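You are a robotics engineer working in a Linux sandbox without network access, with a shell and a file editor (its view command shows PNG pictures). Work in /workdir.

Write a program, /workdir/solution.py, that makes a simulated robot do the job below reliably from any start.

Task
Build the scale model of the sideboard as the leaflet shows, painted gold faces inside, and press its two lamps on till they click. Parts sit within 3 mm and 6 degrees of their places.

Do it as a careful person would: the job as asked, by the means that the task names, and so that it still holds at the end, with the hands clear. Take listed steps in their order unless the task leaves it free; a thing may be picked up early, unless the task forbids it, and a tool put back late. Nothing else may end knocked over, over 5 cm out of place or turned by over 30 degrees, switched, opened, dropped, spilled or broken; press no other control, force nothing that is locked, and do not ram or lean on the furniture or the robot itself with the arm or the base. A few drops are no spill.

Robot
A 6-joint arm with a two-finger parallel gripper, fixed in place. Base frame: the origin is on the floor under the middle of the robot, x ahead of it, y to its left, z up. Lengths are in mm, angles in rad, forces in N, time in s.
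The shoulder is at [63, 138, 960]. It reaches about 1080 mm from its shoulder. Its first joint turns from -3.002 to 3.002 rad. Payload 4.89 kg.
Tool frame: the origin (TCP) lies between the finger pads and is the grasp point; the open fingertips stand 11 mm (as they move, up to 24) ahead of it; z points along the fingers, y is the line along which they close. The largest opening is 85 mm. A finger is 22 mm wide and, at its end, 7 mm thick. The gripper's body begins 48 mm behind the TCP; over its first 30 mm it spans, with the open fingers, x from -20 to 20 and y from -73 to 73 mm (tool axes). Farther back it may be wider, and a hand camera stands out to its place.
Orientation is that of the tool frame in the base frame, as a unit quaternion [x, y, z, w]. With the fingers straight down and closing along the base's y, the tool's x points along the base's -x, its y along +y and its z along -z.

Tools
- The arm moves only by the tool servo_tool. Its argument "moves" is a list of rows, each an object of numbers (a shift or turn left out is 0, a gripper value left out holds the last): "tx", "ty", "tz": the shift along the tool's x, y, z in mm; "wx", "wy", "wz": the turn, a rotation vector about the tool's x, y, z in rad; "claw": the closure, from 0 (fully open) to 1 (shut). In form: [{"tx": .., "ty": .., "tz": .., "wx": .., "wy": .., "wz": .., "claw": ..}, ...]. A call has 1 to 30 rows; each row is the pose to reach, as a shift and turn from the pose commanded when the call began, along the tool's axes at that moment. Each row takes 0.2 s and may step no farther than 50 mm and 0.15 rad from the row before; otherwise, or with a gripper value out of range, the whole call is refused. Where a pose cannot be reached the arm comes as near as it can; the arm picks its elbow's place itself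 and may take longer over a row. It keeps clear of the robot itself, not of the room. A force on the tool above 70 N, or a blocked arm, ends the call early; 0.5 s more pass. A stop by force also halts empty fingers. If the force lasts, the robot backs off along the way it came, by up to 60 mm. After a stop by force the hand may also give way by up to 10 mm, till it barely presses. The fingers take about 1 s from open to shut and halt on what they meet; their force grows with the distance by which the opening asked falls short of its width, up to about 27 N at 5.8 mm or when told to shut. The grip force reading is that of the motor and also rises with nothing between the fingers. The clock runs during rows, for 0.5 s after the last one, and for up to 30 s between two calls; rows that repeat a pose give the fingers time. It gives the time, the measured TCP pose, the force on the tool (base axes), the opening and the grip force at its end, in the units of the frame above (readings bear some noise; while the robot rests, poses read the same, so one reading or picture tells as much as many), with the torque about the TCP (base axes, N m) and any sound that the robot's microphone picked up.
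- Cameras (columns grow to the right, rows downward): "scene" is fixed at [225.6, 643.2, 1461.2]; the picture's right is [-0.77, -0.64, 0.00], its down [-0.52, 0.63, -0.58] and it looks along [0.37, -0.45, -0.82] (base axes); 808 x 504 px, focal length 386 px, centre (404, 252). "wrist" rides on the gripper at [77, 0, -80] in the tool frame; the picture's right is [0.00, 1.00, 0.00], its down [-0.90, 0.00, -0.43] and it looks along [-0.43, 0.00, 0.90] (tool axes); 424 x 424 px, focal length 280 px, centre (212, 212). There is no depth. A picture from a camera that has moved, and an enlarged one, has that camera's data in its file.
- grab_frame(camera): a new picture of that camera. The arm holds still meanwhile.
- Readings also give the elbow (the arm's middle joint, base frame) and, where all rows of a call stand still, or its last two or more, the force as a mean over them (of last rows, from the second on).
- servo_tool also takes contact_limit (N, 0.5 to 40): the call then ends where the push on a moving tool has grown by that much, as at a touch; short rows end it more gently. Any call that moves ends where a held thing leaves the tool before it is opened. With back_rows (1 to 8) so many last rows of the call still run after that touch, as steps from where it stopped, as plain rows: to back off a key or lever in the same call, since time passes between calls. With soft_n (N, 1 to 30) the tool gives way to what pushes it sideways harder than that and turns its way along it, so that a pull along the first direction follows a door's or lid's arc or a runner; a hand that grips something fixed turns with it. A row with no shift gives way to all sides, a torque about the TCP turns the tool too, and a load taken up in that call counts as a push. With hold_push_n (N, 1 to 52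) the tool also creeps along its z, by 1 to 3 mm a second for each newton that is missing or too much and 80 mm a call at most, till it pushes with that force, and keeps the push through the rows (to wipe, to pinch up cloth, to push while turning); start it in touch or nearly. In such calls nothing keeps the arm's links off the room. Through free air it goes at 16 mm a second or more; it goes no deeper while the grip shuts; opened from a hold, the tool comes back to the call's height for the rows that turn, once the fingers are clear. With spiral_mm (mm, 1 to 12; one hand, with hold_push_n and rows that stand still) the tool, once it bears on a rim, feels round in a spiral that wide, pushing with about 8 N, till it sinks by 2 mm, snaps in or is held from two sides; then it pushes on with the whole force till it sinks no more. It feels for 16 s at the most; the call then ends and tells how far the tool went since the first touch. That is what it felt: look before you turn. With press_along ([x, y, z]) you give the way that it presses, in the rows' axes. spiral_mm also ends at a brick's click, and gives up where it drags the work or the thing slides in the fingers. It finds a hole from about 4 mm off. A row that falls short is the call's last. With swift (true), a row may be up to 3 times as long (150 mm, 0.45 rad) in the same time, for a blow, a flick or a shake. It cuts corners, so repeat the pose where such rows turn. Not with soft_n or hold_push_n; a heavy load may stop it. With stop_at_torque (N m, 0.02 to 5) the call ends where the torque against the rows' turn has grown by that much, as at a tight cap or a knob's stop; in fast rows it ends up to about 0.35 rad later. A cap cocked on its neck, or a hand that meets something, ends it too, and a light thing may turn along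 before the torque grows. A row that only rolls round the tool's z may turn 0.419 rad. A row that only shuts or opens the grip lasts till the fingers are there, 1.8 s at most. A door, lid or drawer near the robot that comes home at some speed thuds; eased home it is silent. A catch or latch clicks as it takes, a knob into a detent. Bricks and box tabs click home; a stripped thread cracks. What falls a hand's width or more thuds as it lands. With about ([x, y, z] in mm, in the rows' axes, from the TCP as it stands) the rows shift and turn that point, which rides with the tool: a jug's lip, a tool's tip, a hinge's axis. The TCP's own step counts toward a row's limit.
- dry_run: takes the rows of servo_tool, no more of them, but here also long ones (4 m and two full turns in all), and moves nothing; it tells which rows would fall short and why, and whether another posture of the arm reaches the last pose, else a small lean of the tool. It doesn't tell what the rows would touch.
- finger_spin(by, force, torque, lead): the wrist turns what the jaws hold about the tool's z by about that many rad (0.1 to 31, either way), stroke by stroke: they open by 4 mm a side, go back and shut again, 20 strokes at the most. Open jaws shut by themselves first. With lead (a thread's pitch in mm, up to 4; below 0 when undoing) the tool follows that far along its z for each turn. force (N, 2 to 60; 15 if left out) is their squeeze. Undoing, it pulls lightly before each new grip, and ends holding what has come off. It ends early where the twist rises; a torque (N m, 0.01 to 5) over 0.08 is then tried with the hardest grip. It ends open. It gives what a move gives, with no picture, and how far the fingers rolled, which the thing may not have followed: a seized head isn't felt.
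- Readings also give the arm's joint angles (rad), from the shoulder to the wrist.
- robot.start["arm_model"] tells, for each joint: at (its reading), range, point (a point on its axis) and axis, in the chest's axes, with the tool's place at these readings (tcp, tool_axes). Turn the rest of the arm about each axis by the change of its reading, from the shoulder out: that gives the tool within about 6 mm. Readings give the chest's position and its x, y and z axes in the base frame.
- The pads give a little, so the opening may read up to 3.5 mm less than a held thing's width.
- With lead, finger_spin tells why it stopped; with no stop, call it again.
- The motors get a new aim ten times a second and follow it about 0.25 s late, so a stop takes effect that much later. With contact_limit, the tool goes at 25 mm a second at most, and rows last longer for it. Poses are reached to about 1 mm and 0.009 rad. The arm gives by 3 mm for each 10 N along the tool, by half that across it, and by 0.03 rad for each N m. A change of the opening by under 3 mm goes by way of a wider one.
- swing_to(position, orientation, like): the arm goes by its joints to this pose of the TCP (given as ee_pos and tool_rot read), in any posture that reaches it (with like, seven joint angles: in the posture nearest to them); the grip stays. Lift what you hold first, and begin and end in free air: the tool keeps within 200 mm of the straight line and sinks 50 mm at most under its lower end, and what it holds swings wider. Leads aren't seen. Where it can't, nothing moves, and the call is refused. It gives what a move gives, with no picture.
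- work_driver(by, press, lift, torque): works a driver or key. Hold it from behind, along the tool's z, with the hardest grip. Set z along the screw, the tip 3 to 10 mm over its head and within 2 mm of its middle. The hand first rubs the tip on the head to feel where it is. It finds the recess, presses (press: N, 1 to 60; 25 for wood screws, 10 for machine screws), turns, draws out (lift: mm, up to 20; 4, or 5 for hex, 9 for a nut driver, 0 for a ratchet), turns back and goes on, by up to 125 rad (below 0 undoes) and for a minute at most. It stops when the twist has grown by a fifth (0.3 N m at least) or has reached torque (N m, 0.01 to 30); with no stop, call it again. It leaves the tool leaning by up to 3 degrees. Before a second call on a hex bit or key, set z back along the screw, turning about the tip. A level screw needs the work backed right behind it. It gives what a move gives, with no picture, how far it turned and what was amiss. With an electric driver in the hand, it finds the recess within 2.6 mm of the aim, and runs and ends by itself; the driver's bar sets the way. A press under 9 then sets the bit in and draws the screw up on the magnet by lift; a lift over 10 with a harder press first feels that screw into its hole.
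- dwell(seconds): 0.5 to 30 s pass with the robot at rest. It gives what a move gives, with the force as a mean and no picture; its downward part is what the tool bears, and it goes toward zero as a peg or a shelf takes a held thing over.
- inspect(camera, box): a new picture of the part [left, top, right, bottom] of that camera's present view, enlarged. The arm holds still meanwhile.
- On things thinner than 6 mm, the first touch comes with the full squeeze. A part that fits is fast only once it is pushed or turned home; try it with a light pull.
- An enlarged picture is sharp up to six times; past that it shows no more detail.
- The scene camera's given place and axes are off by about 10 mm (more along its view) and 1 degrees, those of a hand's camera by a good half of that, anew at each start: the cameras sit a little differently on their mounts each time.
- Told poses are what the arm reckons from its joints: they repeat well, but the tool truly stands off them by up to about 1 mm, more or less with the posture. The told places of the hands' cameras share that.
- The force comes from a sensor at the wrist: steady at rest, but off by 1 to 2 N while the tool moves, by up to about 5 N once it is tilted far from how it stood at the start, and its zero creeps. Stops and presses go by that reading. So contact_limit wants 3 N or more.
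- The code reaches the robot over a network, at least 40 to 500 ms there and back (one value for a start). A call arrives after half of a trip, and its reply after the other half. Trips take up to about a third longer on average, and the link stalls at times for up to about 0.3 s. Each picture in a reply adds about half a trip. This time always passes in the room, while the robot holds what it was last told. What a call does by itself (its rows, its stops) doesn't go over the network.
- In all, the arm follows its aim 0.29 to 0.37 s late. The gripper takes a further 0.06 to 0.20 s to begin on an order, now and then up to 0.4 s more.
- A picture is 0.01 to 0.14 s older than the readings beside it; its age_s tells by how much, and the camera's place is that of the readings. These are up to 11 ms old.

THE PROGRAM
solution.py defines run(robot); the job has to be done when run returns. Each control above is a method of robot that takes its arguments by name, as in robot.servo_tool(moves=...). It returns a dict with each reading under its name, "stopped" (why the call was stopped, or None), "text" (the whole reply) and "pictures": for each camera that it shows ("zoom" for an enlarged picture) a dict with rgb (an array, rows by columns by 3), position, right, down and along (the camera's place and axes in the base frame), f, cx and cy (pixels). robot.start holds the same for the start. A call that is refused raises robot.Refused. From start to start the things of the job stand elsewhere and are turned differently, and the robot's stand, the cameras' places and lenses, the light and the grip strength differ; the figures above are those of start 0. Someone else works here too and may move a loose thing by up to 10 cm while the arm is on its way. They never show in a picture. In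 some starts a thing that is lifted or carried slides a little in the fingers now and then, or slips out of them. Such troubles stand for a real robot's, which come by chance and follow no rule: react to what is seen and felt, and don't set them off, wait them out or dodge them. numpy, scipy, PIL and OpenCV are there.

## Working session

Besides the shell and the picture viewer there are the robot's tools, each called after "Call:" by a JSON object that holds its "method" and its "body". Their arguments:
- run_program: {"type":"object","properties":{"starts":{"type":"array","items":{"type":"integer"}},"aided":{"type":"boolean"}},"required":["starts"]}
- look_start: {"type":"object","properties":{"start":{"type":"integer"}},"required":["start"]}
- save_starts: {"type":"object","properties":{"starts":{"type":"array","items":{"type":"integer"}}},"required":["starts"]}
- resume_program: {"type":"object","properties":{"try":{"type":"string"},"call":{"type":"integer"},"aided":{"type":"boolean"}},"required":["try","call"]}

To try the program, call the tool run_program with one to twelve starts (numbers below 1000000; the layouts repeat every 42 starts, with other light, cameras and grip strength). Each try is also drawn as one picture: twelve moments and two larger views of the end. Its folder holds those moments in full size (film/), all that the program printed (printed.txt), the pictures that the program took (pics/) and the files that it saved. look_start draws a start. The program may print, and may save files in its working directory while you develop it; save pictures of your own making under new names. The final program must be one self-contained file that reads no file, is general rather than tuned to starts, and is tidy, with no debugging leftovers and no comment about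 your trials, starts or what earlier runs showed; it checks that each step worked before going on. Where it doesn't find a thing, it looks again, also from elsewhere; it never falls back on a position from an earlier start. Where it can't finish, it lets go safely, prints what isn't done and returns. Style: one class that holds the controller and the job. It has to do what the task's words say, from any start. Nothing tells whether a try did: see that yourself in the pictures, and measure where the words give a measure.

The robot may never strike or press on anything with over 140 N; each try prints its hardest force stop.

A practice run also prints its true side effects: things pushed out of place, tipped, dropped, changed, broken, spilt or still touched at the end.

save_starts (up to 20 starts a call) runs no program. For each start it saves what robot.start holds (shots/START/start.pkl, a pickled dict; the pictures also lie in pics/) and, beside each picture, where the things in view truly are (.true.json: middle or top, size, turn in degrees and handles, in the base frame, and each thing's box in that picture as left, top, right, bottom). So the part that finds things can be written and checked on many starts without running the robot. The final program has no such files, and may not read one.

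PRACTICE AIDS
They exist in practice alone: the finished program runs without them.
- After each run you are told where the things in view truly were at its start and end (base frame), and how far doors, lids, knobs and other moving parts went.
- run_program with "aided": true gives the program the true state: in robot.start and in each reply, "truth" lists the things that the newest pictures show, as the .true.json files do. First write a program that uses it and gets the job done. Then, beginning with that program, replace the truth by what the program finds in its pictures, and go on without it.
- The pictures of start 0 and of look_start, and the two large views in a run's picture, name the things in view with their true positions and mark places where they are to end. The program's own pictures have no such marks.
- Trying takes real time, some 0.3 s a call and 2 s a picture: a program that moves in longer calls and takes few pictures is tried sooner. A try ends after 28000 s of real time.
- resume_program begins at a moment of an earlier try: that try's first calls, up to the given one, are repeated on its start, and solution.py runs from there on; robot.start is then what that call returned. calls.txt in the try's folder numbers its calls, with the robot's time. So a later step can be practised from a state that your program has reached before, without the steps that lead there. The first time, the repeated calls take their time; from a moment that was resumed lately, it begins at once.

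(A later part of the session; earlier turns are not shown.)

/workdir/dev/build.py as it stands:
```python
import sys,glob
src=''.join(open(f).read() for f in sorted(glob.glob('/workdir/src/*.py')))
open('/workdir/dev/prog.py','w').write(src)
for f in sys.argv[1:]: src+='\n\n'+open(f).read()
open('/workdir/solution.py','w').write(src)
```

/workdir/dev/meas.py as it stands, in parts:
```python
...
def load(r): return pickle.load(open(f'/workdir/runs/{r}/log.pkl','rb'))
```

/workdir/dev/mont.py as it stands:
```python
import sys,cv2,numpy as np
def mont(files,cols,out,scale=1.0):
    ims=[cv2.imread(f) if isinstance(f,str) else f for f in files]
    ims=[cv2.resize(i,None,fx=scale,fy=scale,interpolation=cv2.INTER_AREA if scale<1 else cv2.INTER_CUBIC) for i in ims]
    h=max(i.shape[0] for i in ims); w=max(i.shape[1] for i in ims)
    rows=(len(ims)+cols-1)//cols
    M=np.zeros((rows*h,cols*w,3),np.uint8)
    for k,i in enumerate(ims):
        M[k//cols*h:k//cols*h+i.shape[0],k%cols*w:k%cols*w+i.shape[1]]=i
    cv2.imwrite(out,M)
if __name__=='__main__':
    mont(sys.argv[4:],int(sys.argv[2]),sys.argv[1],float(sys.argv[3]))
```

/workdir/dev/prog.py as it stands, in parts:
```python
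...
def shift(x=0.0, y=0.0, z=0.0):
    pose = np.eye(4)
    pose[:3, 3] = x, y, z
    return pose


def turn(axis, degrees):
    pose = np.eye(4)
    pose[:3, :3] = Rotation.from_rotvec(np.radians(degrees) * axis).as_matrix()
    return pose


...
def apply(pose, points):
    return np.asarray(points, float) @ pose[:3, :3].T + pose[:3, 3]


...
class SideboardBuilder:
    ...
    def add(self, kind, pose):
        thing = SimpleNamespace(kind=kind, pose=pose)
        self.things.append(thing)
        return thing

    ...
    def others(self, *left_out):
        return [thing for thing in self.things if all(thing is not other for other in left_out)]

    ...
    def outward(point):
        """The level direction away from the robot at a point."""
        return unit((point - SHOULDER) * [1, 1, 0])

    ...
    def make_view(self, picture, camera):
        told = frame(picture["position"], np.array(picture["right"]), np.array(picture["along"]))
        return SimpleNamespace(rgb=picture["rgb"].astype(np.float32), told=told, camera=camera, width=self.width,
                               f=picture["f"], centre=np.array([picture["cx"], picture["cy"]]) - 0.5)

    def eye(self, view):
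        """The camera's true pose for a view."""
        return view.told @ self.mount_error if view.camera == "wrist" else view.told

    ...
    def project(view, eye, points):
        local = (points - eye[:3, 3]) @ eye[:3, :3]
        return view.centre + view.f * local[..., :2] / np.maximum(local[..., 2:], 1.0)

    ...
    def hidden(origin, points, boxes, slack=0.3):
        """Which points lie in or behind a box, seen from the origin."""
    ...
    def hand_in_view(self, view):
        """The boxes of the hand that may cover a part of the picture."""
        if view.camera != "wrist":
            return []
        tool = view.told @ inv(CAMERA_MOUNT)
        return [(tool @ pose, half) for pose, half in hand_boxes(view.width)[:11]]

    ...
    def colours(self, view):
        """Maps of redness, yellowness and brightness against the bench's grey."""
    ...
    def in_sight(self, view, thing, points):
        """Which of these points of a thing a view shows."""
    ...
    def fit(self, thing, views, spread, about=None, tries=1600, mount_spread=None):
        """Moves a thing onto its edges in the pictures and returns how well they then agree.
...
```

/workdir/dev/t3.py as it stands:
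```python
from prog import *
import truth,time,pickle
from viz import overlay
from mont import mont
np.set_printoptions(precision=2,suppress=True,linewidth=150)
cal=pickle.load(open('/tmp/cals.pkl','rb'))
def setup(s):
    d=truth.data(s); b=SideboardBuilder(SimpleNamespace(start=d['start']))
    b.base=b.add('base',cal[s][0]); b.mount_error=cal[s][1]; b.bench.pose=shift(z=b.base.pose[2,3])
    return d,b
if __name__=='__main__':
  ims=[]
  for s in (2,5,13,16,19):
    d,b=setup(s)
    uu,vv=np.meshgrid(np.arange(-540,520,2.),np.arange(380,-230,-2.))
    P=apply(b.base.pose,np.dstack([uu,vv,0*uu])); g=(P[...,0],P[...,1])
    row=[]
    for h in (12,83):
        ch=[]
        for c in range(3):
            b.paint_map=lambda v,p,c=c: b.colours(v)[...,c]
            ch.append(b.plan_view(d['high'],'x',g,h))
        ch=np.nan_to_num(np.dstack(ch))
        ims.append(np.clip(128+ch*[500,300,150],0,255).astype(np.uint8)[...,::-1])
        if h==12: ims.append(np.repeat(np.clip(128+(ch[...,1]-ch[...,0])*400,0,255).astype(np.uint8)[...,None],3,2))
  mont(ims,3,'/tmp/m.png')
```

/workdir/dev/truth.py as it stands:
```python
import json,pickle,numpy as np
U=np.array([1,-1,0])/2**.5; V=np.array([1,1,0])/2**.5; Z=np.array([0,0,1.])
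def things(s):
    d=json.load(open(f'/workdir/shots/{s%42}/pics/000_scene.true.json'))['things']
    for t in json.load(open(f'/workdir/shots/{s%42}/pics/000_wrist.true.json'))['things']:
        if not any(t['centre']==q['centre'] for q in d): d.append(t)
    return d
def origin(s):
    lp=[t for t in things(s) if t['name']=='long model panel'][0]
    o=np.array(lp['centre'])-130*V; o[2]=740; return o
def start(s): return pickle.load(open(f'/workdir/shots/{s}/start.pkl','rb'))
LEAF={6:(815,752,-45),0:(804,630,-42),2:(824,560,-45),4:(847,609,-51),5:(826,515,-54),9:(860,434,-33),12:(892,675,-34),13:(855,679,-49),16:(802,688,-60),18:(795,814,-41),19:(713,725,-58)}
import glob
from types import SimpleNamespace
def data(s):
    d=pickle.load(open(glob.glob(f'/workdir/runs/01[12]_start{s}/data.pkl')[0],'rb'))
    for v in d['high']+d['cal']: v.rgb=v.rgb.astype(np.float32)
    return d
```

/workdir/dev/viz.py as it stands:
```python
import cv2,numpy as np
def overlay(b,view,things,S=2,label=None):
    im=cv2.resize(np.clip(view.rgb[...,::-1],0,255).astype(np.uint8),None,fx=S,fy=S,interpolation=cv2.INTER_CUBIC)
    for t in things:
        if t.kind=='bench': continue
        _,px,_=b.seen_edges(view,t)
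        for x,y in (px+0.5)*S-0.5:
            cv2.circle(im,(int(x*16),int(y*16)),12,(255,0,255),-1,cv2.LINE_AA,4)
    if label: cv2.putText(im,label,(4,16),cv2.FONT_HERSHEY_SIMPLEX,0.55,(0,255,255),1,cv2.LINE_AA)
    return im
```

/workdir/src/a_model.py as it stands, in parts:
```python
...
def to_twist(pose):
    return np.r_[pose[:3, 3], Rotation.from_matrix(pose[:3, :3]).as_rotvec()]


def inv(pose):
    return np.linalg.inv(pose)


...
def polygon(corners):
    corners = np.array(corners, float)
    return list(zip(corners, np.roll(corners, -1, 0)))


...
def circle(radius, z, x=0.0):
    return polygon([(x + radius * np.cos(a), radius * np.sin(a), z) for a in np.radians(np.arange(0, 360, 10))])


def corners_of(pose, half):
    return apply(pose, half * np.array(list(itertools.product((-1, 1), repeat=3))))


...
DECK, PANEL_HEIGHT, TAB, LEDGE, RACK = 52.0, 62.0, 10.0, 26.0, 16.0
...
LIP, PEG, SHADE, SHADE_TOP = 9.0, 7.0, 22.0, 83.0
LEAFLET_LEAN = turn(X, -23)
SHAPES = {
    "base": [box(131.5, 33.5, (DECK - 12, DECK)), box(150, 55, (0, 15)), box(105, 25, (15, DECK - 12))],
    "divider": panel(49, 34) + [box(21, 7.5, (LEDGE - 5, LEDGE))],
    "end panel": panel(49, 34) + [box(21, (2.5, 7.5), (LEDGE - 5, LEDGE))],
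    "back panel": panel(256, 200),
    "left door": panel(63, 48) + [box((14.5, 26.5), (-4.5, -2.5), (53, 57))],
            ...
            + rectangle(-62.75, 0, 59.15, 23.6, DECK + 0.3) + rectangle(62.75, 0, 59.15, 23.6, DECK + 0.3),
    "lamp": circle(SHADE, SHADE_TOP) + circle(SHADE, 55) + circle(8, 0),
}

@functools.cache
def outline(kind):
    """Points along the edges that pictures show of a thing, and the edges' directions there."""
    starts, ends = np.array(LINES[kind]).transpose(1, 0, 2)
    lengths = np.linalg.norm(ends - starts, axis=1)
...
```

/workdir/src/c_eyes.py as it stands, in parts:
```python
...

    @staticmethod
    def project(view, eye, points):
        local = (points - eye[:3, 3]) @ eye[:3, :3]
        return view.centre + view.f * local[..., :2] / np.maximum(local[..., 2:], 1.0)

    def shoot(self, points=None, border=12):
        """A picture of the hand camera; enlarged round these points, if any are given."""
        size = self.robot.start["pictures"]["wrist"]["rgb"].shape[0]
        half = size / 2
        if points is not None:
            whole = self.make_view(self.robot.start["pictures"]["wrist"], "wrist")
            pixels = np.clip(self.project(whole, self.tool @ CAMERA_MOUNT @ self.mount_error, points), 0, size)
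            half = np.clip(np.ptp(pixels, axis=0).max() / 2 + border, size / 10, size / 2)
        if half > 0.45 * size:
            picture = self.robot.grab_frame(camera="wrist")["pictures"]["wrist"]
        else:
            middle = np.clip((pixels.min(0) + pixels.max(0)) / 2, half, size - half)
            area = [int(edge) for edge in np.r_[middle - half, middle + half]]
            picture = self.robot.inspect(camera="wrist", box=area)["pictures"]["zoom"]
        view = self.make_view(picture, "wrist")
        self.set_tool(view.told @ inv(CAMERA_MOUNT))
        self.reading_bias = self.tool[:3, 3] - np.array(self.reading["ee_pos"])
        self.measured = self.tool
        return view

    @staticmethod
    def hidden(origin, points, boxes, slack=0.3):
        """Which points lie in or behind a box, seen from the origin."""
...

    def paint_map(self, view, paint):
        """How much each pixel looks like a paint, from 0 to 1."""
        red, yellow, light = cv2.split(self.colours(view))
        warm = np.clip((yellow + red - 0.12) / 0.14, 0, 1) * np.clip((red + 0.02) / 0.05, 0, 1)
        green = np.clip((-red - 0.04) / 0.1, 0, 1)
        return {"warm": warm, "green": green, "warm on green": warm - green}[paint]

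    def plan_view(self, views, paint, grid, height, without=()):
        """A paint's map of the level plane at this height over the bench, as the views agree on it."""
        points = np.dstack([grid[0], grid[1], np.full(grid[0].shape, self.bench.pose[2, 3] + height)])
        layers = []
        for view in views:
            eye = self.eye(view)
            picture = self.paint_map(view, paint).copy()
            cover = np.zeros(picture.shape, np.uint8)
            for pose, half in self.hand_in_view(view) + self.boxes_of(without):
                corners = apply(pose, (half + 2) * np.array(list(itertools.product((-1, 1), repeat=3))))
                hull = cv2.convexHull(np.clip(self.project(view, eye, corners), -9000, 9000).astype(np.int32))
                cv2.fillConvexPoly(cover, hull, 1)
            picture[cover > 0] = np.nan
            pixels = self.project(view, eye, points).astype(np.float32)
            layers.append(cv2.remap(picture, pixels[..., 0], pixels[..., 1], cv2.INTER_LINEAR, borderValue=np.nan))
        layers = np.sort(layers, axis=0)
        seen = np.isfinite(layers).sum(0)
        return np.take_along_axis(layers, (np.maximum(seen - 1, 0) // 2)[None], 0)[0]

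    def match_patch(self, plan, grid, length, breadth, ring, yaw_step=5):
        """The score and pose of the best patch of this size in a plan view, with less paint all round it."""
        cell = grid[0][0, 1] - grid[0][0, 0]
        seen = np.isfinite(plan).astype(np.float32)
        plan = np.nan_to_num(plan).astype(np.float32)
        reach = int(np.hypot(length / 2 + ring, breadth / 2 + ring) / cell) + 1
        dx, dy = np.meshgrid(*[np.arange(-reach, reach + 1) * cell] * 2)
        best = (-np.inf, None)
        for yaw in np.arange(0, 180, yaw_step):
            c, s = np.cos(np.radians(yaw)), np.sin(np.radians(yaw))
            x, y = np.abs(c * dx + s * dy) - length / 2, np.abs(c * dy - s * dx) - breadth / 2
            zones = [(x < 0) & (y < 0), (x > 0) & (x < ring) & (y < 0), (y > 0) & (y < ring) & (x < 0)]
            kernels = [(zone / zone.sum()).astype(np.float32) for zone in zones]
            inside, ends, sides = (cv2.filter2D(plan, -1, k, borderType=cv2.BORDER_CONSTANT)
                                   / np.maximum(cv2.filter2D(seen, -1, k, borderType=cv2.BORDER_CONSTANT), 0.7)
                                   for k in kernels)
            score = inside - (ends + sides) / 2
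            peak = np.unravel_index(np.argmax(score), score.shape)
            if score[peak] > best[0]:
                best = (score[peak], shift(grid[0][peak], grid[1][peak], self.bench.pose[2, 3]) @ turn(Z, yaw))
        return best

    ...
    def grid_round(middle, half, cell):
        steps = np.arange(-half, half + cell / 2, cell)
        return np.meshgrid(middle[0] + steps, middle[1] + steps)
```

View /tmp/m.png

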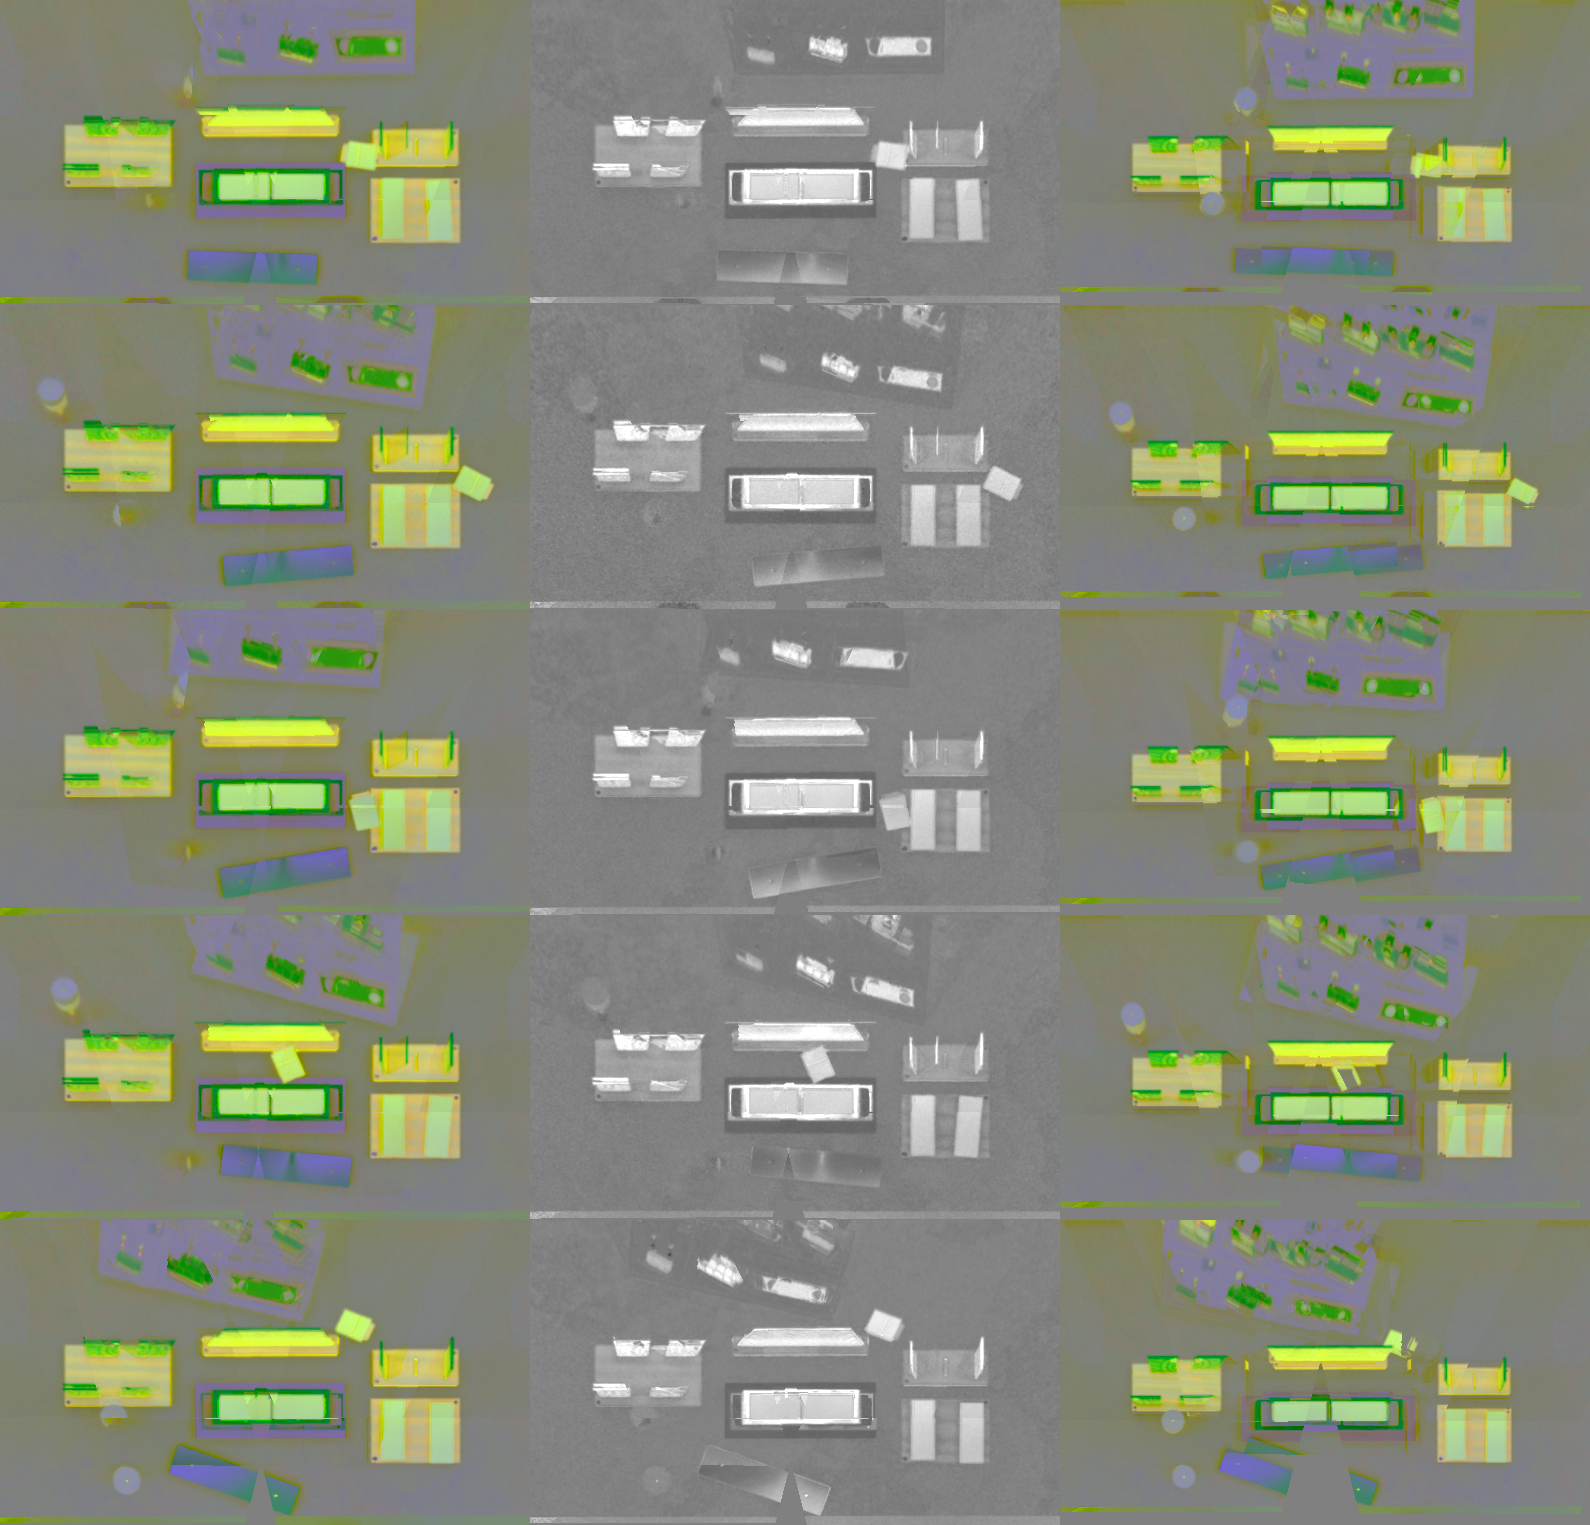

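```bash
cd /workdir/dev; cat > t4.py <<'EOF'
from t3 import *
import collections
acc=collections.defaultdict(list)
for s in sorted(truth.LEAF):
    d,b=setup(s); B=b.base.pose
    def samp(name,P,views):
        out=[]
        for v in views:
            px=b.project(v,b.eye(v),np.array(P)); ok=((px>5)&(px<418)).all(1)&~b.hidden(b.eye(v)[:3,3],np.array(P),b.hand_in_view(v),-3)
            c=b.colours(v)[px[ok,1].astype(int),px[ok,0].astype(int)]
            if len(c)>len(P)/2: out.append(np.median(c,0))
        acc[name]+=out
    def pts(u,v,z,du=8,dv=8,dz=0): return [apply(B,[u+i*du,v+j*dv,z+j*dz]) for i in (-1,0,1) for j in (-1,0,1)]
    samp('shelf',pts(335,-40,20),d['high']); samp('board',pts(290,-40,6),d['high']); samp('doorrack',pts(-300,75,16),d['high'])
    samp('backgold',pts(0,127,50,40,0,15),d['high']); samp('doorgreen',pts(-335,107,45,15,0,15),d['high'][1:3]); samp('doorgreenF',pts(-270,27,45,15,0,15),d['high'][1:3])
    samp('bench',pts(-480,0,0,20,60),d['high']); samp('bench2',pts(470,0,0,20,60),d['high'])
    for t in truth.things(s):
        c=np.array(t['centre'])
        g=[np.array([i*9,j*9,0]) for i in (-1,0,1) for j in (-1,0,1)]
        if t['name']=='model lamp': samp('lamp',[c+[0,0,39]+k for k in g],d['high'])
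        if t['name']=='model divider': samp('divider',[c+[0,0,3]+k for k in g],d['high'])
        if t['name']=='model top':
            for a in (-100,-50,0,50,100): samp('top',[c+[0,0,3]+k+apply(turn(Z,t['yaw']),[a,0,0]) for k in g],d['high'])
    x,y,yaw=truth.LEAF[s]
    samp('leaf',[apply(shift(x,y,740)@turn(Z,yaw),[a,-100,30]) for a in np.linspace(-200,200,15)],d['high'])
for k,v in acc.items():
    v=np.array(v); v=np.c_[v,v[:,1]-v[:,0],v[:,1]-2*v[:,0]]; print(f'{k:11}',len(v),*[np.percentile(v[:,i],[3,50,97]) for i in range(5)])
EOF
python3 t4.py
```

```text
shelf       11 [0.09 0.09 0.1 ] [0.29 0.29 0.29] [0.13 0.17 0.19] [0.19 0.2  0.21] [0.1  0.11 0.12]
board       20 [0.11 0.13 0.16] [0.17 0.18 0.27] [-0.16 -0.02  0.04] [0.05 0.07 0.12] [-0.08 -0.06 -0.03]
doorrack    32 [0.13 0.14 0.15] [0.21 0.23 0.28] [-0.13 -0.02  0.06] [0.07 0.09 0.13] [-0.07 -0.05 -0.02]
backgold    54 [0.17 0.18 0.2 ] [0.41 0.46 0.52] [-0.48 -0.37 -0.25] [0.24 0.28 0.33] [0.06 0.09 0.13]
doorgreen   22 [-0.1  -0.04  0.01] [0.25 0.26 0.29] [-0.84 -0.75 -0.66] [0.27 0.31 0.35] [0.26 0.34 0.45]
doorgreenF  22 [0.02 0.08 0.11] [0.23 0.26 0.28] [-0.69 -0.52 -0.29] [0.15 0.18 0.22] [0.05 0.1  0.19]
bench       22 [-0.01 -0.    0.  ] [-0.    0.01  0.01] [-0.11 -0.03  0.02] [-0.    0.01  0.01] [-0.    0.01  0.02]
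bench2      22 [-0.    0.    0.01] [-0.    0.    0.01] [-0.14 -0.05  0.  ] [-0.    0.    0.01] [-0.01  0.    0.01]
divider     36 [0.1  0.14 0.15] [0.29 0.39 0.43] [-0.17 -0.07  0.14] [0.2  0.25 0.28] [0.08 0.12 0.14]
top         95 [-0.1  -0.05 -0.02] [-0.08 -0.05 -0.  ] [-0.09  0.24  0.46] [-0.05 -0.    0.1 ] [-0.02  0.05  0.19]
lamp        39 [0.01 0.02 0.03] [0.04 0.05 0.08] [0.15 0.28 0.37] [0.02 0.03 0.05] [-0.    0.01  0.02]
leaf        41 [-0.    0.01  0.01] [-0.02 -0.01  0.01] [-0.02  0.17  0.27] [-0.02 -0.01  0.  ] [-0.03 -0.02 -0.01]
```

```bash
cd /workdir; python3 - <<'EOF'
p='src/a_model.py'
s=open(p).read()
s=s.replace('''

@functools.cache
def outline''','''RACK_SLOTS = {"door rack": ("left door", 4, [(33, -40, 0), (-65, -40, 0), (-33, 40, 0), (65, 40, 0)]),
              "end rack": ("end panel", 2, [(-62.5, 0, 90), (0, 0, 90), (62.5, 0, 90)]),
              "back rack": ("back panel", 1, [(0, 0, 0)])}


def spots(xs, ys, zs):
    return np.array(list(itertools.product(*(np.atleast_1d(s) for s in (xs, ys, zs)))), float)


def faces(width, outside):
    xs, zs = np.linspace(-0.35, 0.35, 5) * width, (8, 14, 34, 42, 48)
    return [("gold", spots(xs, 2.5, zs)), (outside, spots(xs, -2.5, zs))]


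def lying(width, *paints):
    """How a panel shows from above when it lies on one face or the other."""
    return [(paint, width, PANEL_HEIGHT, 10, turn(X, side) @ shift(0, -np.sign(side) * 2.5, -PANEL_HEIGHT / 2))
            for paint, side in zip(paints, (90, -90))]


# Spots on each thing, and the paint that they show.
PAINTS = {
    "divider": faces(49, "gold") + [("wood", spots((-10, -5, 0, 5, 10), (-2.5, 2.5), (-4, -6)))],
    "end panel": faces(49, "green"),
    "back panel": faces(256, "green"),
    "left door": faces(63, "green") + [("warm", spots((17, 19, 21, 23, 24), -4.5, 55))],
    "right door": faces(63, "green") + [("warm", spots((-17, -19, -21, -23, -24), -4.5, 55))],
    "shelf": [("gold", spots(np.linspace(-50, 50, 7), (-15, 0, 15), (0, 5)))],
    "top": [("sheen", spots(np.linspace(-120, 120, 9), (-20, 20), 5))],
    "lamp": [("cream", spots((-12, 0, 12), (-12, 12), SHADE_TOP))],
}
# How each thing shows from above: a patch's paint, length, breadth and height, and the thing's pose from it.
PATCHES = {
    "base": [("warm on green", 244, 47, DECK, shift(z=-DECK))],
    "leaflet": [("paper", 420, 300, 130, shift(0, -65, -130))],
    "door rack": [("coloured", 210, 119, RACK, shift(z=-RACK))],
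    "end rack": [("coloured", 169, 70, RACK, shift(z=-RACK))],
    "back rack": [("coloured", 268, 50, RACK, shift(0, -7, -RACK))],
    "shelf board": [("coloured", 178, 129, 6, shift(z=-6))],
    "shelf": [("gold", 119, 45, 15, shift(z=-5))],
    "top": [("sheen", 258, 60, LIP + 5, shift(z=-5))],
    "lamp": [("cream", 39, 39, SHADE_TOP, shift(z=-SHADE_TOP))],
    "divider": lying(49, "gold"),
    "end panel": lying(49, "gold", "sheen"),
    "back panel": lying(256, "gold", "sheen"),
    "left door": lying(63, "gold", "sheen"),
    "right door": lying(63, "gold", "sheen"),
}


@functools.cache
def outline''')
s=s.replace("LEAFLET_LEAN = turn(X, -23)","LEAFLET_LEAN = turn(X, -26)")
s=s.replace('''    "lamp": circle(SHADE, SHADE_TOP)''','''    "leaflet": polygon(apply(LEAFLET_LEAN, [(-210, 0, 0), (210, 0, 0), (210, 0, 297), (-210, 0, 297)])),
    "lamp": circle(SHADE, SHADE_TOP)''')
open(p,'w').write(s)

p='src/c_eyes.py'
s=open(p).read()
a=s.index('    def paint_map'); b=s.index('    def plan_view')
s=s[:a]+'''    def paint_map(self, view, paint):
        """How much each pixel looks like a paint, from 0 to 1."""
        def ramp(values, none, full):
            return np.clip((values - none) / (full - none), 0, 1)

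        red, yellow, light = cv2.split(self.colours(view))
        warm = ramp(yellow + red, 0.12, 0.26) * ramp(red, 0.0, 0.07)
        gold = warm * ramp(yellow - 2 * red, -0.02, 0.06)
        green = ramp(red, 0.03, -0.04) * ramp(yellow - 2 * red, 0.03, 0.12)
        return {"warm": warm, "gold": gold, "wood": warm - gold, "green": green, "warm on green": warm - green,
                "coloured": np.maximum(warm, green), "sheen": np.maximum(green, ramp(red, -0.01, -0.035)),
                "cream": ramp(light, 0.05, 0.2) * ramp(yellow, 0.0, 0.035) * ramp(yellow, 0.16, 0.1),
                "paper": ramp(light, 0.02, 0.14) * ramp(np.abs(yellow), 0.06, 0.03)}[paint]

    def likeness(self, thing, views):
        """How well the paints that the views show on a thing agree with its kind, from 0 to 1."""
        shares = []
        for paint, points in PAINTS.get(thing.kind, []):
            values = []
            for view in views:
                shown = apply(thing.pose, points[self.in_sight(view, thing, points)])
                columns, rows = np.round(self.project(view, self.eye(view), shown)).astype(int).T
                values.extend(self.paint_map(view, paint)[rows, columns] if len(shown) else [])
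            if len(values) > 2:
                shares.append(np.mean(values))
        return float(np.mean(shares)) if shares else 0.5

'''+s[b:]
s=s.replace('''                corners = apply(pose, (half + 2) * np.array(list(itertools.product((-1, 1), repeat=3))))
                hull = cv2.convexHull(np.clip(self.project(view, eye, corners), -9000, 9000).astype(np.int32))
                cv2.fillConvexPoly(cover, hull, 1)''','''                corners = np.clip(self.project(view, eye, corners_of(pose, half + 2)), -9000, 9000)
                cv2.fillConvexPoly(cover, cv2.convexHull(corners.astype(np.int32)), 1)''')
a=s.index('    def match_patch'); b=s.index('    @staticmethod\n    def grid_round')
s=s[:a]+'''    @staticmethod
    def match_patch(plan, grid, length, breadth, count):
        """The poses of the best patches of this size in a plan view that have less paint all round them."""
        cell, ring = grid[0][0, 1] - grid[0][0, 0], max(10, breadth / 8)
        seen = np.isfinite(plan).astype(np.float32)
        plan = np.nan_to_num(plan).astype(np.float32)
        reach = int(np.hypot(length / 2 + ring, breadth / 2 + ring) / cell) + 1
        dx, dy = np.meshgrid(*[np.arange(-reach, reach + 1) * cell] * 2)
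        yaws, scores = np.arange(0, 180, 4 if length > 150 else 9), []
        for c, s in zip(np.cos(np.radians(yaws)), np.sin(np.radians(yaws))):
            x, y = np.abs(c * dx + s * dy) - length / 2, np.abs(c * dy - s * dx) - breadth / 2
            zones = [(x < 0) & (y < 0), (x > 0) & (x < ring) & (y < 0), (y > 0) & (y < ring) & (x < 0)]
            kernels = [(zone / zone.sum()).astype(np.float32) for zone in zones]
            inside, ends, sides = (cv2.filter2D(plan, -1, k, borderType=cv2.BORDER_CONSTANT)
                                   / np.maximum(cv2.filter2D(seen, -1, k, borderType=cv2.BORDER_CONSTANT), 0.7)
                                   for k in kernels)
            scores.append(inside - (ends + sides) / 2)
        scores, found = np.array(scores), []
        while len(found) < count and scores.max() > 0.2:
            layer, row, column = np.unravel_index(np.argmax(scores), scores.shape)
            found.append(shift(grid[0][row, column], grid[1][row, column]) @ turn(Z, yaws[layer]))
            near = np.hypot(grid[0] - grid[0][row, column], grid[1] - grid[1][row, column]) < 0.6 * breadth
            alike = np.abs((yaws - yaws[layer] + 90) % 180 - 90) < (50 if length != breadth else 180)
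            scores[alike[:, None, None] & near] = 0
        return found

'''+s[b:]
open(p,'w').write(s)
EOF
cat >> src/e_survey.py <<'EOF'
    @staticmethod
    def variants(thing):
        """The kinds and poses that could be mistaken for this one."""
        if thing.kind not in PANELS:
            return [(thing.kind, thing.pose)]
        turns = [np.eye(4)] + [turn(Z, 180)] * (thing.kind != "divider")
        if thing.pose[2, 2] < 0.7:
            turns += [flip @ turn(Y, 180) for flip in turns]
        return [(kind, thing.pose @ shift(z=PANEL_HEIGHT / 2) @ flip @ shift(z=-PANEL_HEIGHT / 2))
                for kind in (DOORS if thing.kind in DOORS else [thing.kind]) for flip in turns]

    def identify(self, thing, views, spread, variants=None):
        """Fits each variant of a thing, keeps the best and returns its score for edges and paint together."""
        results = []
        for thing.kind, thing.pose in variants or self.variants(thing):
            score = self.fit(thing, views, spread) * (0.5 + 0.5 * self.likeness(thing, views))
            results.append((score, thing.kind, thing.pose))
        score, thing.kind, thing.pose = max(results, key=lambda result: result[0])
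        return score

    def search(self, thing, views, grid, spread, count=3):
        """Looks all over the grid for a thing, moves it to the likeliest place and returns its score."""
        known = [other for other in self.others(thing, self.bench) if other.kind not in RACKS or thing.kind in RACKS]
        guesses = []
        for paint, length, breadth, height, pose in PATCHES[thing.kind]:
            plan = self.plan_view(views, paint, grid, height, known)
            for patch in self.match_patch(plan, grid, length, breadth, count):
                if patch[:3, 1] @ self.outward(patch[:3, 3]) < 0:
                    patch = patch @ turn(Z, 180)
                guesses += [(thing.kind, shift(z=self.bench.pose[2, 3] + height) @ patch @ turn(Z, yaw) @ pose)
                            for yaw in ((0, 180) if thing.kind in PANELS else (0,))]
        return self.identify(thing, views, spread, guesses) if guesses else 0.0

EOF
python3 - <<'EOF'
p='/workdir/src/a_model.py'
s=open(p).read()
s=s.replace('''LEAFLET_LEAN =''','''DOORS = ("left door", "right door")
PANELS = ("divider", "end panel", "back panel") + DOORS
RACKS = ("door rack", "shelf board", "end rack", "back rack")
LEAFLET_LEAN =''')
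open(p,'w').write(s)
EOF
python3 dev/build.py; cd dev; cat > t5.py <<'EOF'
from t3 import *
import sys
NAMES={'divider':'model divider','shelf':'model shelf','top':'model top','lamp':'model lamp'}
def rel(b,t):
    T=inv(b.base.pose)@t.pose; return np.r_[T[:3,3],np.degrees(np.arctan2(T[1,0],T[0,0]))]
ims=[]
for s in sorted(truth.LEAF):
    d,b=setup(s); views=d['high']; t0=time.time(); print('start',s)
    g=b.grid_round(b.base.pose[:3,3],560,4)
    for kind,spread,cnt in [('leaflet',(90,90,3,1,1,25),1)]+[(k,(12,12,1,.1,.1,5),3) for k in RACKS]+[('shelf',(10,10,8,1,1,7),3)]*2+[('top',(12,12,2,1,1,5),3)]+[('lamp',(8,8,2,1,1,.1),4)]*2+[('divider',(10,10,9,10,6,10),4)]:
        t=b.add(kind,np.eye(4)); sc=b.search(t,views,g,spread,cnt)
        extra=''
        if kind in NAMES:
            c=np.concatenate([corners_of(*x) for x in SHAPES[kind]]); c=apply(t.pose,(c.min(0)+c.max(0))/2)
            tr=min((q for q in truth.things(s) if q['name']==NAMES[kind]),key=lambda q:np.linalg.norm(c-q['centre']))
            extra=(c-tr['centre'],round(np.degrees(np.arctan2(t.pose[1,0],t.pose[0,0]))-tr['yaw'],1),round(np.degrees(np.arccos(t.pose[2,2]))),tr['tilt'])
        if kind=='leaflet':
            x,y,yaw=truth.LEAF[s]; T=inv(shift(x,y,740)@turn(Z,yaw))@t.pose; extra=(T[:3,3],np.degrees(to_twist(T)[3:]))
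        print(f'  {kind:12}{sc:.2f}',rel(b,t),*extra)
    print(round(time.time()-t0,1))
    if s in (13,16): ims+=[overlay(b,views[i],b.things,1) for i in (0,1,3,5)]
mont(ims,4,'/tmp/m.png')
EOF
python3 t5.py
```

```text
start 0
  leaflet     0.15 [ 31.16 475.01  -0.25   1.38] [ 77.38 201.86  -0.7 ] [-0.13 -0.47 -1.37]
  door rack   0.53 [-304.72   70.85    0.03   -0.06]
  shelf board 0.60 [289.67 -41.52  -0.26  -0.33]
  end rack    0.54 [290.15  83.54   0.15  -0.16]
  back rack   0.45 [  0.24 129.86  -0.49  -0.54]
  shelf       0.89 [336.5  -40.61   5.22 -90.23] [ 1.46 -0.93 -9.73] -180.0 0 0
  shelf       0.73 [245.38 -39.5   14.56 -93.81] [ 0.54  0.01 -0.39] -179.6 0 0
  top         0.63 [  74.39 -151.43    8.51    0.1 ] [ 0.29 -1.11 -1.44] 0.4 0 0
  lamp        0.77 [-217.67 -136.69    4.64   89.75] [-0.49 -1.05  4.19] 37.0 0 0
  lamp        0.73 [-205.34  -56.7     4.53   44.75] [-0.6  -0.98  4.07] -138.0 0 0
  divider     0.56 [190.63  80.28  11.37 -90.68] [ 0.86 -1.08  0.22] 0.6 98 98
13.1
start 2
  leaflet     0.12 [  0.89 457.26  -0.28 -17.84] [-73.92 123.45  -1.3 ] [ -0.13  -0.12 -18.06]
  door rack   0.51 [-304.78   68.37    0.17    0.14]
  shelf board 0.60 [289.76 -39.52  -0.21   0.07]
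  end rack    0.51 [290.18  85.44  -0.27   0.23]
  back rack   0.50 [  0.08 129.67  -0.38   0.35]
  shelf       0.84 [338.3  -37.16  -0.02 -86.79] [  2.72  -0.19 -15.54] -180.0 0 0
  shelf       0.66 [241.49 -34.55   1.31 -89.93] [ -0.62   1.35 -14.21] -180.1 0 0
  top         0.59 [ -36.42 -153.83    8.17   -1.81] [-1.03 -0.39 -2.36] -0.0 0 0
  lamp        0.83 [-167.82  180.64    4.44   45.22] [ 0.7  -0.64  3.42] 67.0 0 0
  lamp        0.81 [-234.72  -26.83    4.61   45.22] [ 0.55 -0.11  3.59] -90.0 0 0
  divider     0.56 [151.17  72.31  18.48  81.71] [ 0.09 -0.17 -0.66] 0.5 90 90
12.9
start 4
  leaflet     0.21 [ 68.52 539.38   0.62  -2.71] [ 39.09 209.8    0.76] [0.11 0.47 3.28]
  door rack   0.55 [-305.23   69.22    0.17   -0.08]
  shelf board 0.60 [289.44 -40.4   -0.62  -0.02]
  end rack    0.60 [289.73  84.59  -0.1   -0.03]
  back rack   0.50 [ -0.23 129.88  -0.6   -0.  ]
  shelf       0.82 [335.66 -40.03  12.31 -90.11] [ 0.71 -0.91 -2.05] -180.1 0 0
  shelf       0.78 [249.63 -44.16  13.88 -96.16] [-0.02 -0.97 -0.49] -180.2 0 0
  top         0.65 [ -55.95 -129.87    7.82    2.95] [ 0.31 -0.44 -1.55] -0.1 0 0
  lamp        0.79 [-445.31 -110.08    1.65   63.01] [-0.76  0.76  1.79] -100.0 0 0
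  lamp        0.76 [-280.57 -143.9     4.27  -62.99] [-0.35 -0.47  4.41] -96.0 0 0
  divider     0.36 [-676.22   90.82    8.48   89.87] [-540.78  391.86    0.74] -100.1 92 98
12.3
start 5
  leaflet     0.18 [137.49 519.41  -0.35  -8.95] [ -5.75 217.9   -0.39] [0.05 0.17 0.02]
  door rack   0.52 [-305.13   68.98    0.1    -0.06]
  shelf board 0.58 [289.65 -40.37  -0.74   0.04]
  end rack    0.61 [289.85  84.7   -0.2    0.04]
  back rack   0.50 [  0.3  129.63  -0.34   0.05]
  shelf       0.84 [336.83 -39.53   4.88 -89.91] [ 2.37 -1.33 -9.66] -179.9 0 0
  shelf       0.75 [245.1  -40.03  13.83 -89.77] [ 0.19 -0.82 -0.71] -179.8 0 0
  top         0.65 [  35.46 -141.03    8.38    5.14] [-0.43 -0.87 -1.15] 0.1 0 0
  lamp        0.88 [-418.99  162.59    2.59   63.03] [1.1  1.04 2.55] -91.0 0 0
  lamp        0.74 [-292.04  -45.02    0.91  -62.97] [ 1.62 -0.5   0.87] -266.0 1 0
  divider     0.62 [ 433.23   12.54    1.95 -116.03] [ 1.91 -1.19 -4.47] -0.1 86 88
12.3
start 6
  leaflet     0.29 [ 23.3  530.18  -0.66   1.53] [ 89.09 217.67  -0.57] [-0.22  0.11  1.4 ]
  door rack   0.54 [-305.19   68.72    0.3     0.08]
  shelf board 0.61 [289.56 -39.62  -0.54   0.11]
  end rack    0.61 [289.6   85.27   0.22   0.13]
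  back rack   0.51 [ -0.12 130.01  -0.38   0.29]
  shelf       0.85 [336.36 -38.54   5.02 -89.88] [ 0.72  0.82 -9.4 ] -180.0 0 0
  shelf       0.76 [238.63 -38.33  14.79 -91.03] [-0.06  1.21  0.38] -180.2 0 0
  top         0.64 [ -34.36 -122.89    8.42    8.48] [-0.61  1.03 -1.  ] 0.3 0 0
  lamp        0.93 [-295.62 -119.13    1.59  -62.87] [-0.24  0.92  1.67] -157.0 0 0
  lamp        0.75 [-259.01  164.14    5.09   45.13] [0.09 1.6  5.18] -102.0 0 0
  divider     0.59 [ 159.01 -168.27   11.25  170.75] [-0.38  1.02  1.19] -0.4 97 98
12.7
start 9
  leaflet     0.14 [ 40.91 419.26  -1.12  12.33] [22.19 97.02 -1.51] [ 0.19 -0.62  0.13]
  door rack   0.54 [-305.03   68.38    0.2     0.15]
  shelf board 0.60 [289.51 -39.86  -0.35   0.23]
  end rack    0.58 [289.68  85.42  -0.03   0.15]
  back rack   0.51 [  0.14 129.77  -0.35   0.27]
  shelf       0.79 [335.61 -38.42  13.17 -89.86] [ 1.35 -0.33 -1.72] -180.1 0 0
  shelf       0.75 [244.52 -38.98  14.72 -89.86] [-0.22  0.9  -0.17] -180.1 0 0
  top         0.65 [ -12.23 -125.62    8.08   -4.8 ] [ 0.36  0.05 -1.81] 0.0 0 0
  lamp        0.93 [-270.67  313.91    4.34   72.2 ] [ 2.07 -0.05  3.95] -87.0 0 0
  lamp        0.93 [-321.11  -91.64    1.45  -62.8 ] [0.82 0.15 1.06] 65.0 0 0
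  divider     0.59 [ 280.51 -126.74   10.88  -54.83] [-0.52  0.1   0.11] -0.0 97 98
12.1
start 12
  leaflet     0.17 [-65.64 540.41   1.49   8.98] [-114.87  253.89    0.97] [-0.01 -0.25 -1.85]
  door rack   0.57 [-304.64   70.1     0.3    -0.14]
  shelf board 0.63 [289.55 -41.04  -0.54  -0.27]
  end rack    0.61 [289.9   84.06  -0.03  -0.02]
  back rack   0.51 [  0.29 129.73  -0.48  -0.28]
  shelf       0.78 [335.61 -40.38  13.13 -90.08] [ 0.77 -0.05 -1.88] -179.9 0 0
  shelf       0.77 [244.54 -40.16  14.63 -90.26] [-0.65  1.32 -0.39] -180.1 0 0
  top         0.55 [ -29.58 -141.38    9.58  -16.84] [-0.42 -0.17 -0.43] -0.7 0 0
  lamp        0.88 [-195.08  198.78    4.87   44.84] [-0.91  0.74  4.36] -53.0 0 0
  lamp        0.77 [-379.1  -159.98    1.72   80.84] [-1.25  0.06  1.21] 58.0 0 0
  divider     0.65 [ 437.18  -37.06    0.82 -125.87] [ 0.93  0.26 -5.58] 0.3 85 88
12.5
start 13
  leaflet     0.10 [ -7.6  450.73   0.05 -21.15] [-27.9  109.03  -0.83] [ -0.02  -0.16 -17.38]
  door rack   0.55 [-305.24   67.87   -0.02    0.19]
  shelf board 0.51 [289.82 -39.3   -0.4    0.13]
  end rack    0.59 [289.6   85.57  -0.09   0.23]
  back rack   0.47 [ -0.25 129.76  -0.61   0.42]
  shelf       0.87 [336.92 -39.95   5.43 -90.23] [ 1.28 -0.57 -9.95] -179.5 0 0
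  shelf       0.77 [244.74 -39.49  14.59 -89.69] [-1.3   0.2  -0.79] -179.9 0 0
  top         0.58 [  28.91 -144.11    9.96   10.14] [-1.59 -0.26 -0.42] -179.1 0 0
  lamp        0.80 [-186.36  183.28    4.     81.23] [ 0.02 -0.89  3.12] 161.0 0 0
  lamp        0.76 [-164.91 -101.93    4.68   45.23] [-1.03 -0.08  3.8 ] -56.0 0 0
  divider     0.60 [182.2    3.8   14.55  11.94] [-1.65 -0.73  0.75] -0.3 94 96
14.0
start 16
  leaflet     0.16 [ 96.85 357.75   0.71 -14.16] [13.16 54.74  0.92] [0.03 1.22 0.94]
  door rack   0.55 [-304.94   69.72    0.27   -0.18]
  shelf board 0.62 [289.58 -40.52  -0.44  -0.19]
  end rack    0.61 [290.07  84.66   0.15  -0.09]
  back rack   0.43 [  0.15 129.99  -0.37  -0.11]
  shelf       0.90 [336.19 -42.27   6.76 -95.23] [ 2.13 -1.32 -7.53] -180.1 0 0
  shelf       0.78 [244.87 -40.17  14.12 -90.03] [ 0.94 -0.37 -0.17] -179.9 0 0
  top         0.64 [  30.9  -121.37    8.05   -5.84] [ 1.05 -0.83 -1.24] 0.3 0 0
  lamp        0.88 [-395.73  180.8     2.22  -63.1 ] [1.07 1.29 2.43] 63.0 0 0
  lamp        0.83 [-162.65 -112.37    5.04   44.9 ] [ 0.4  -0.83  5.24] -148.0 0 0
  divider     0.57 [ 23.63 107.94  18.46  23.51] [ 1.3  -0.49  0.45] -0.4 90 90
13.8
start 18
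  leaflet     0.08 [  3.64 456.74   0.14  16.21] [ 86.47 108.49  -1.61] [ 0.07  0.29 12.03]
  door rack   0.56 [-305.27   68.72    0.18    0.05]
  shelf board 0.63 [289.46 -40.09  -0.65   0.08]
  end rack    0.62 [289.61  85.02  -0.33   0.1 ]
  back rack   0.50 [  0.13 129.8   -0.56   0.28]
  shelf       0.89 [336.44 -38.76   4.77 -89.84] [  1.55  -1.19 -11.48] -180.0 0 0
  shelf       0.68 [243.76 -38.54   0.51 -89.96] [ -0.63   1.7  -15.74] -180.1 0 0
  top         0.63 [  37.33 -130.29    8.81   12.65] [-0.21  0.45 -2.43] 0.5 0 0
  lamp        0.84 [-191.28 -104.81    5.12   45.18] [-0.25  0.43  3.38] 90.0 0 0
  lamp        0.84 [-428.01  105.72    2.31  -62.82] [1.14 1.77 0.57] -7.0 0 0
  divider     0.25 [ 14.75 196.39   9.5  -87.18] [10.53 12.33 -1.09] -9.4 94 98
13.5
start 19
  leaflet     0.08 [-77.13 354.74   0.18 -50.18] [34.41 42.28  0.05] [ -0.62  -0.06 -37.36]
  door rack   0.51 [-305.28   68.65    0.03    0.12]
  shelf board 0.62 [289.71 -39.76  -0.74   0.  ]
  end rack    0.61 [289.78  85.37  -0.43   0.21]
  back rack   0.55 [  0.02 129.72  -0.51   0.19]
  shelf       0.90 [343.12 -45.35   7.26 -90.36] [ 1.53 -1.88 -7.37] -179.5 0 0
  shelf       0.76 [244.17 -38.65   0.92 -89.74] [  0.52   1.03 -13.72] -179.9 0 0
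  top         0.63 [ -72.56 -139.58    9.33  -19.16] [ 0.68 -0.45 -0.31] -179.3 0 0
  lamp        0.92 [-292.67 -133.56    1.1    63.18] [-0.14 -1.62  0.96] 92.0 1 0
  lamp        0.65 [-315.06  -20.53    2.56   45.18] [1.15 0.42 2.42] -29.0 0 0
  divider     0.57 [ 192.76  159.47   10.82 -115.87] [ 0.42 -1.54 -0.11] -0.0 98 98
12.0
```

```bash
cd /workdir/dev; cat > t6.py <<'EOF'
from t3 import *
d,b=setup(0)
def logviews(r):
    L=pickle.load(open(f'/workdir/runs/{r}/log.pkl','rb'))
    out=[]
    for e in L:
        b.width=e.get('width',85.3); v=b.make_view(e['pic'],'wrist'); v.name=e.get('name',e.get('tag')); out.append(v)
    b.width=85.3
    return out
if __name__=='__main__':
    L=pickle.load(open(f'/workdir/runs/006_start0/log.pkl','rb')); print(L[0].keys())
    V=logviews('005_start0')+logviews('006_start0')
    lamps=[b.add('lamp',shift(390,470,740)),b.add('lamp',shift(455,518,740))]
    lv=[v for v in V if v.name=='lamp']; dv=[v for v in V if v.name=='door']
    for l in lamps: print(b.fit(l,lv,(3,3,.1,.1,.1,.1)),l.pose[:3,3])
    doors=[b.add(k,b.base.pose@shift(u,v,16)) for k,u,v in (('left door',-270,30),('left door',-335,110),('right door',-370,30),('right door',-240,110))]
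    for l in doors: print(b.fit(l,dv,(3,3,1,.1,.1,1)),(inv(b.base.pose)@l.pose)[:3,3])
    mont([overlay(b,v,lamps+doors,2) for v in lv[:3]+dv[1:4]],3,'/tmp/m.png',0.75)
EOF
python3 t6.py
```

```text
dict_keys(['name', 'pic', 'p', 'R', 'q', 'width'])
0.550354048377873 [391.96 471.94 740.01]
0.29307644111622383 [456.84 519.88 740.01]
0.6312061651239109 [-270.23   31.65   15.02]
0.5925547364833099 [-335.5   112.16   14.69]
0.5677938034593385 [-369.06   30.09   15.78]
0.6054262775869574 [-239.34  110.24   16.02]
```

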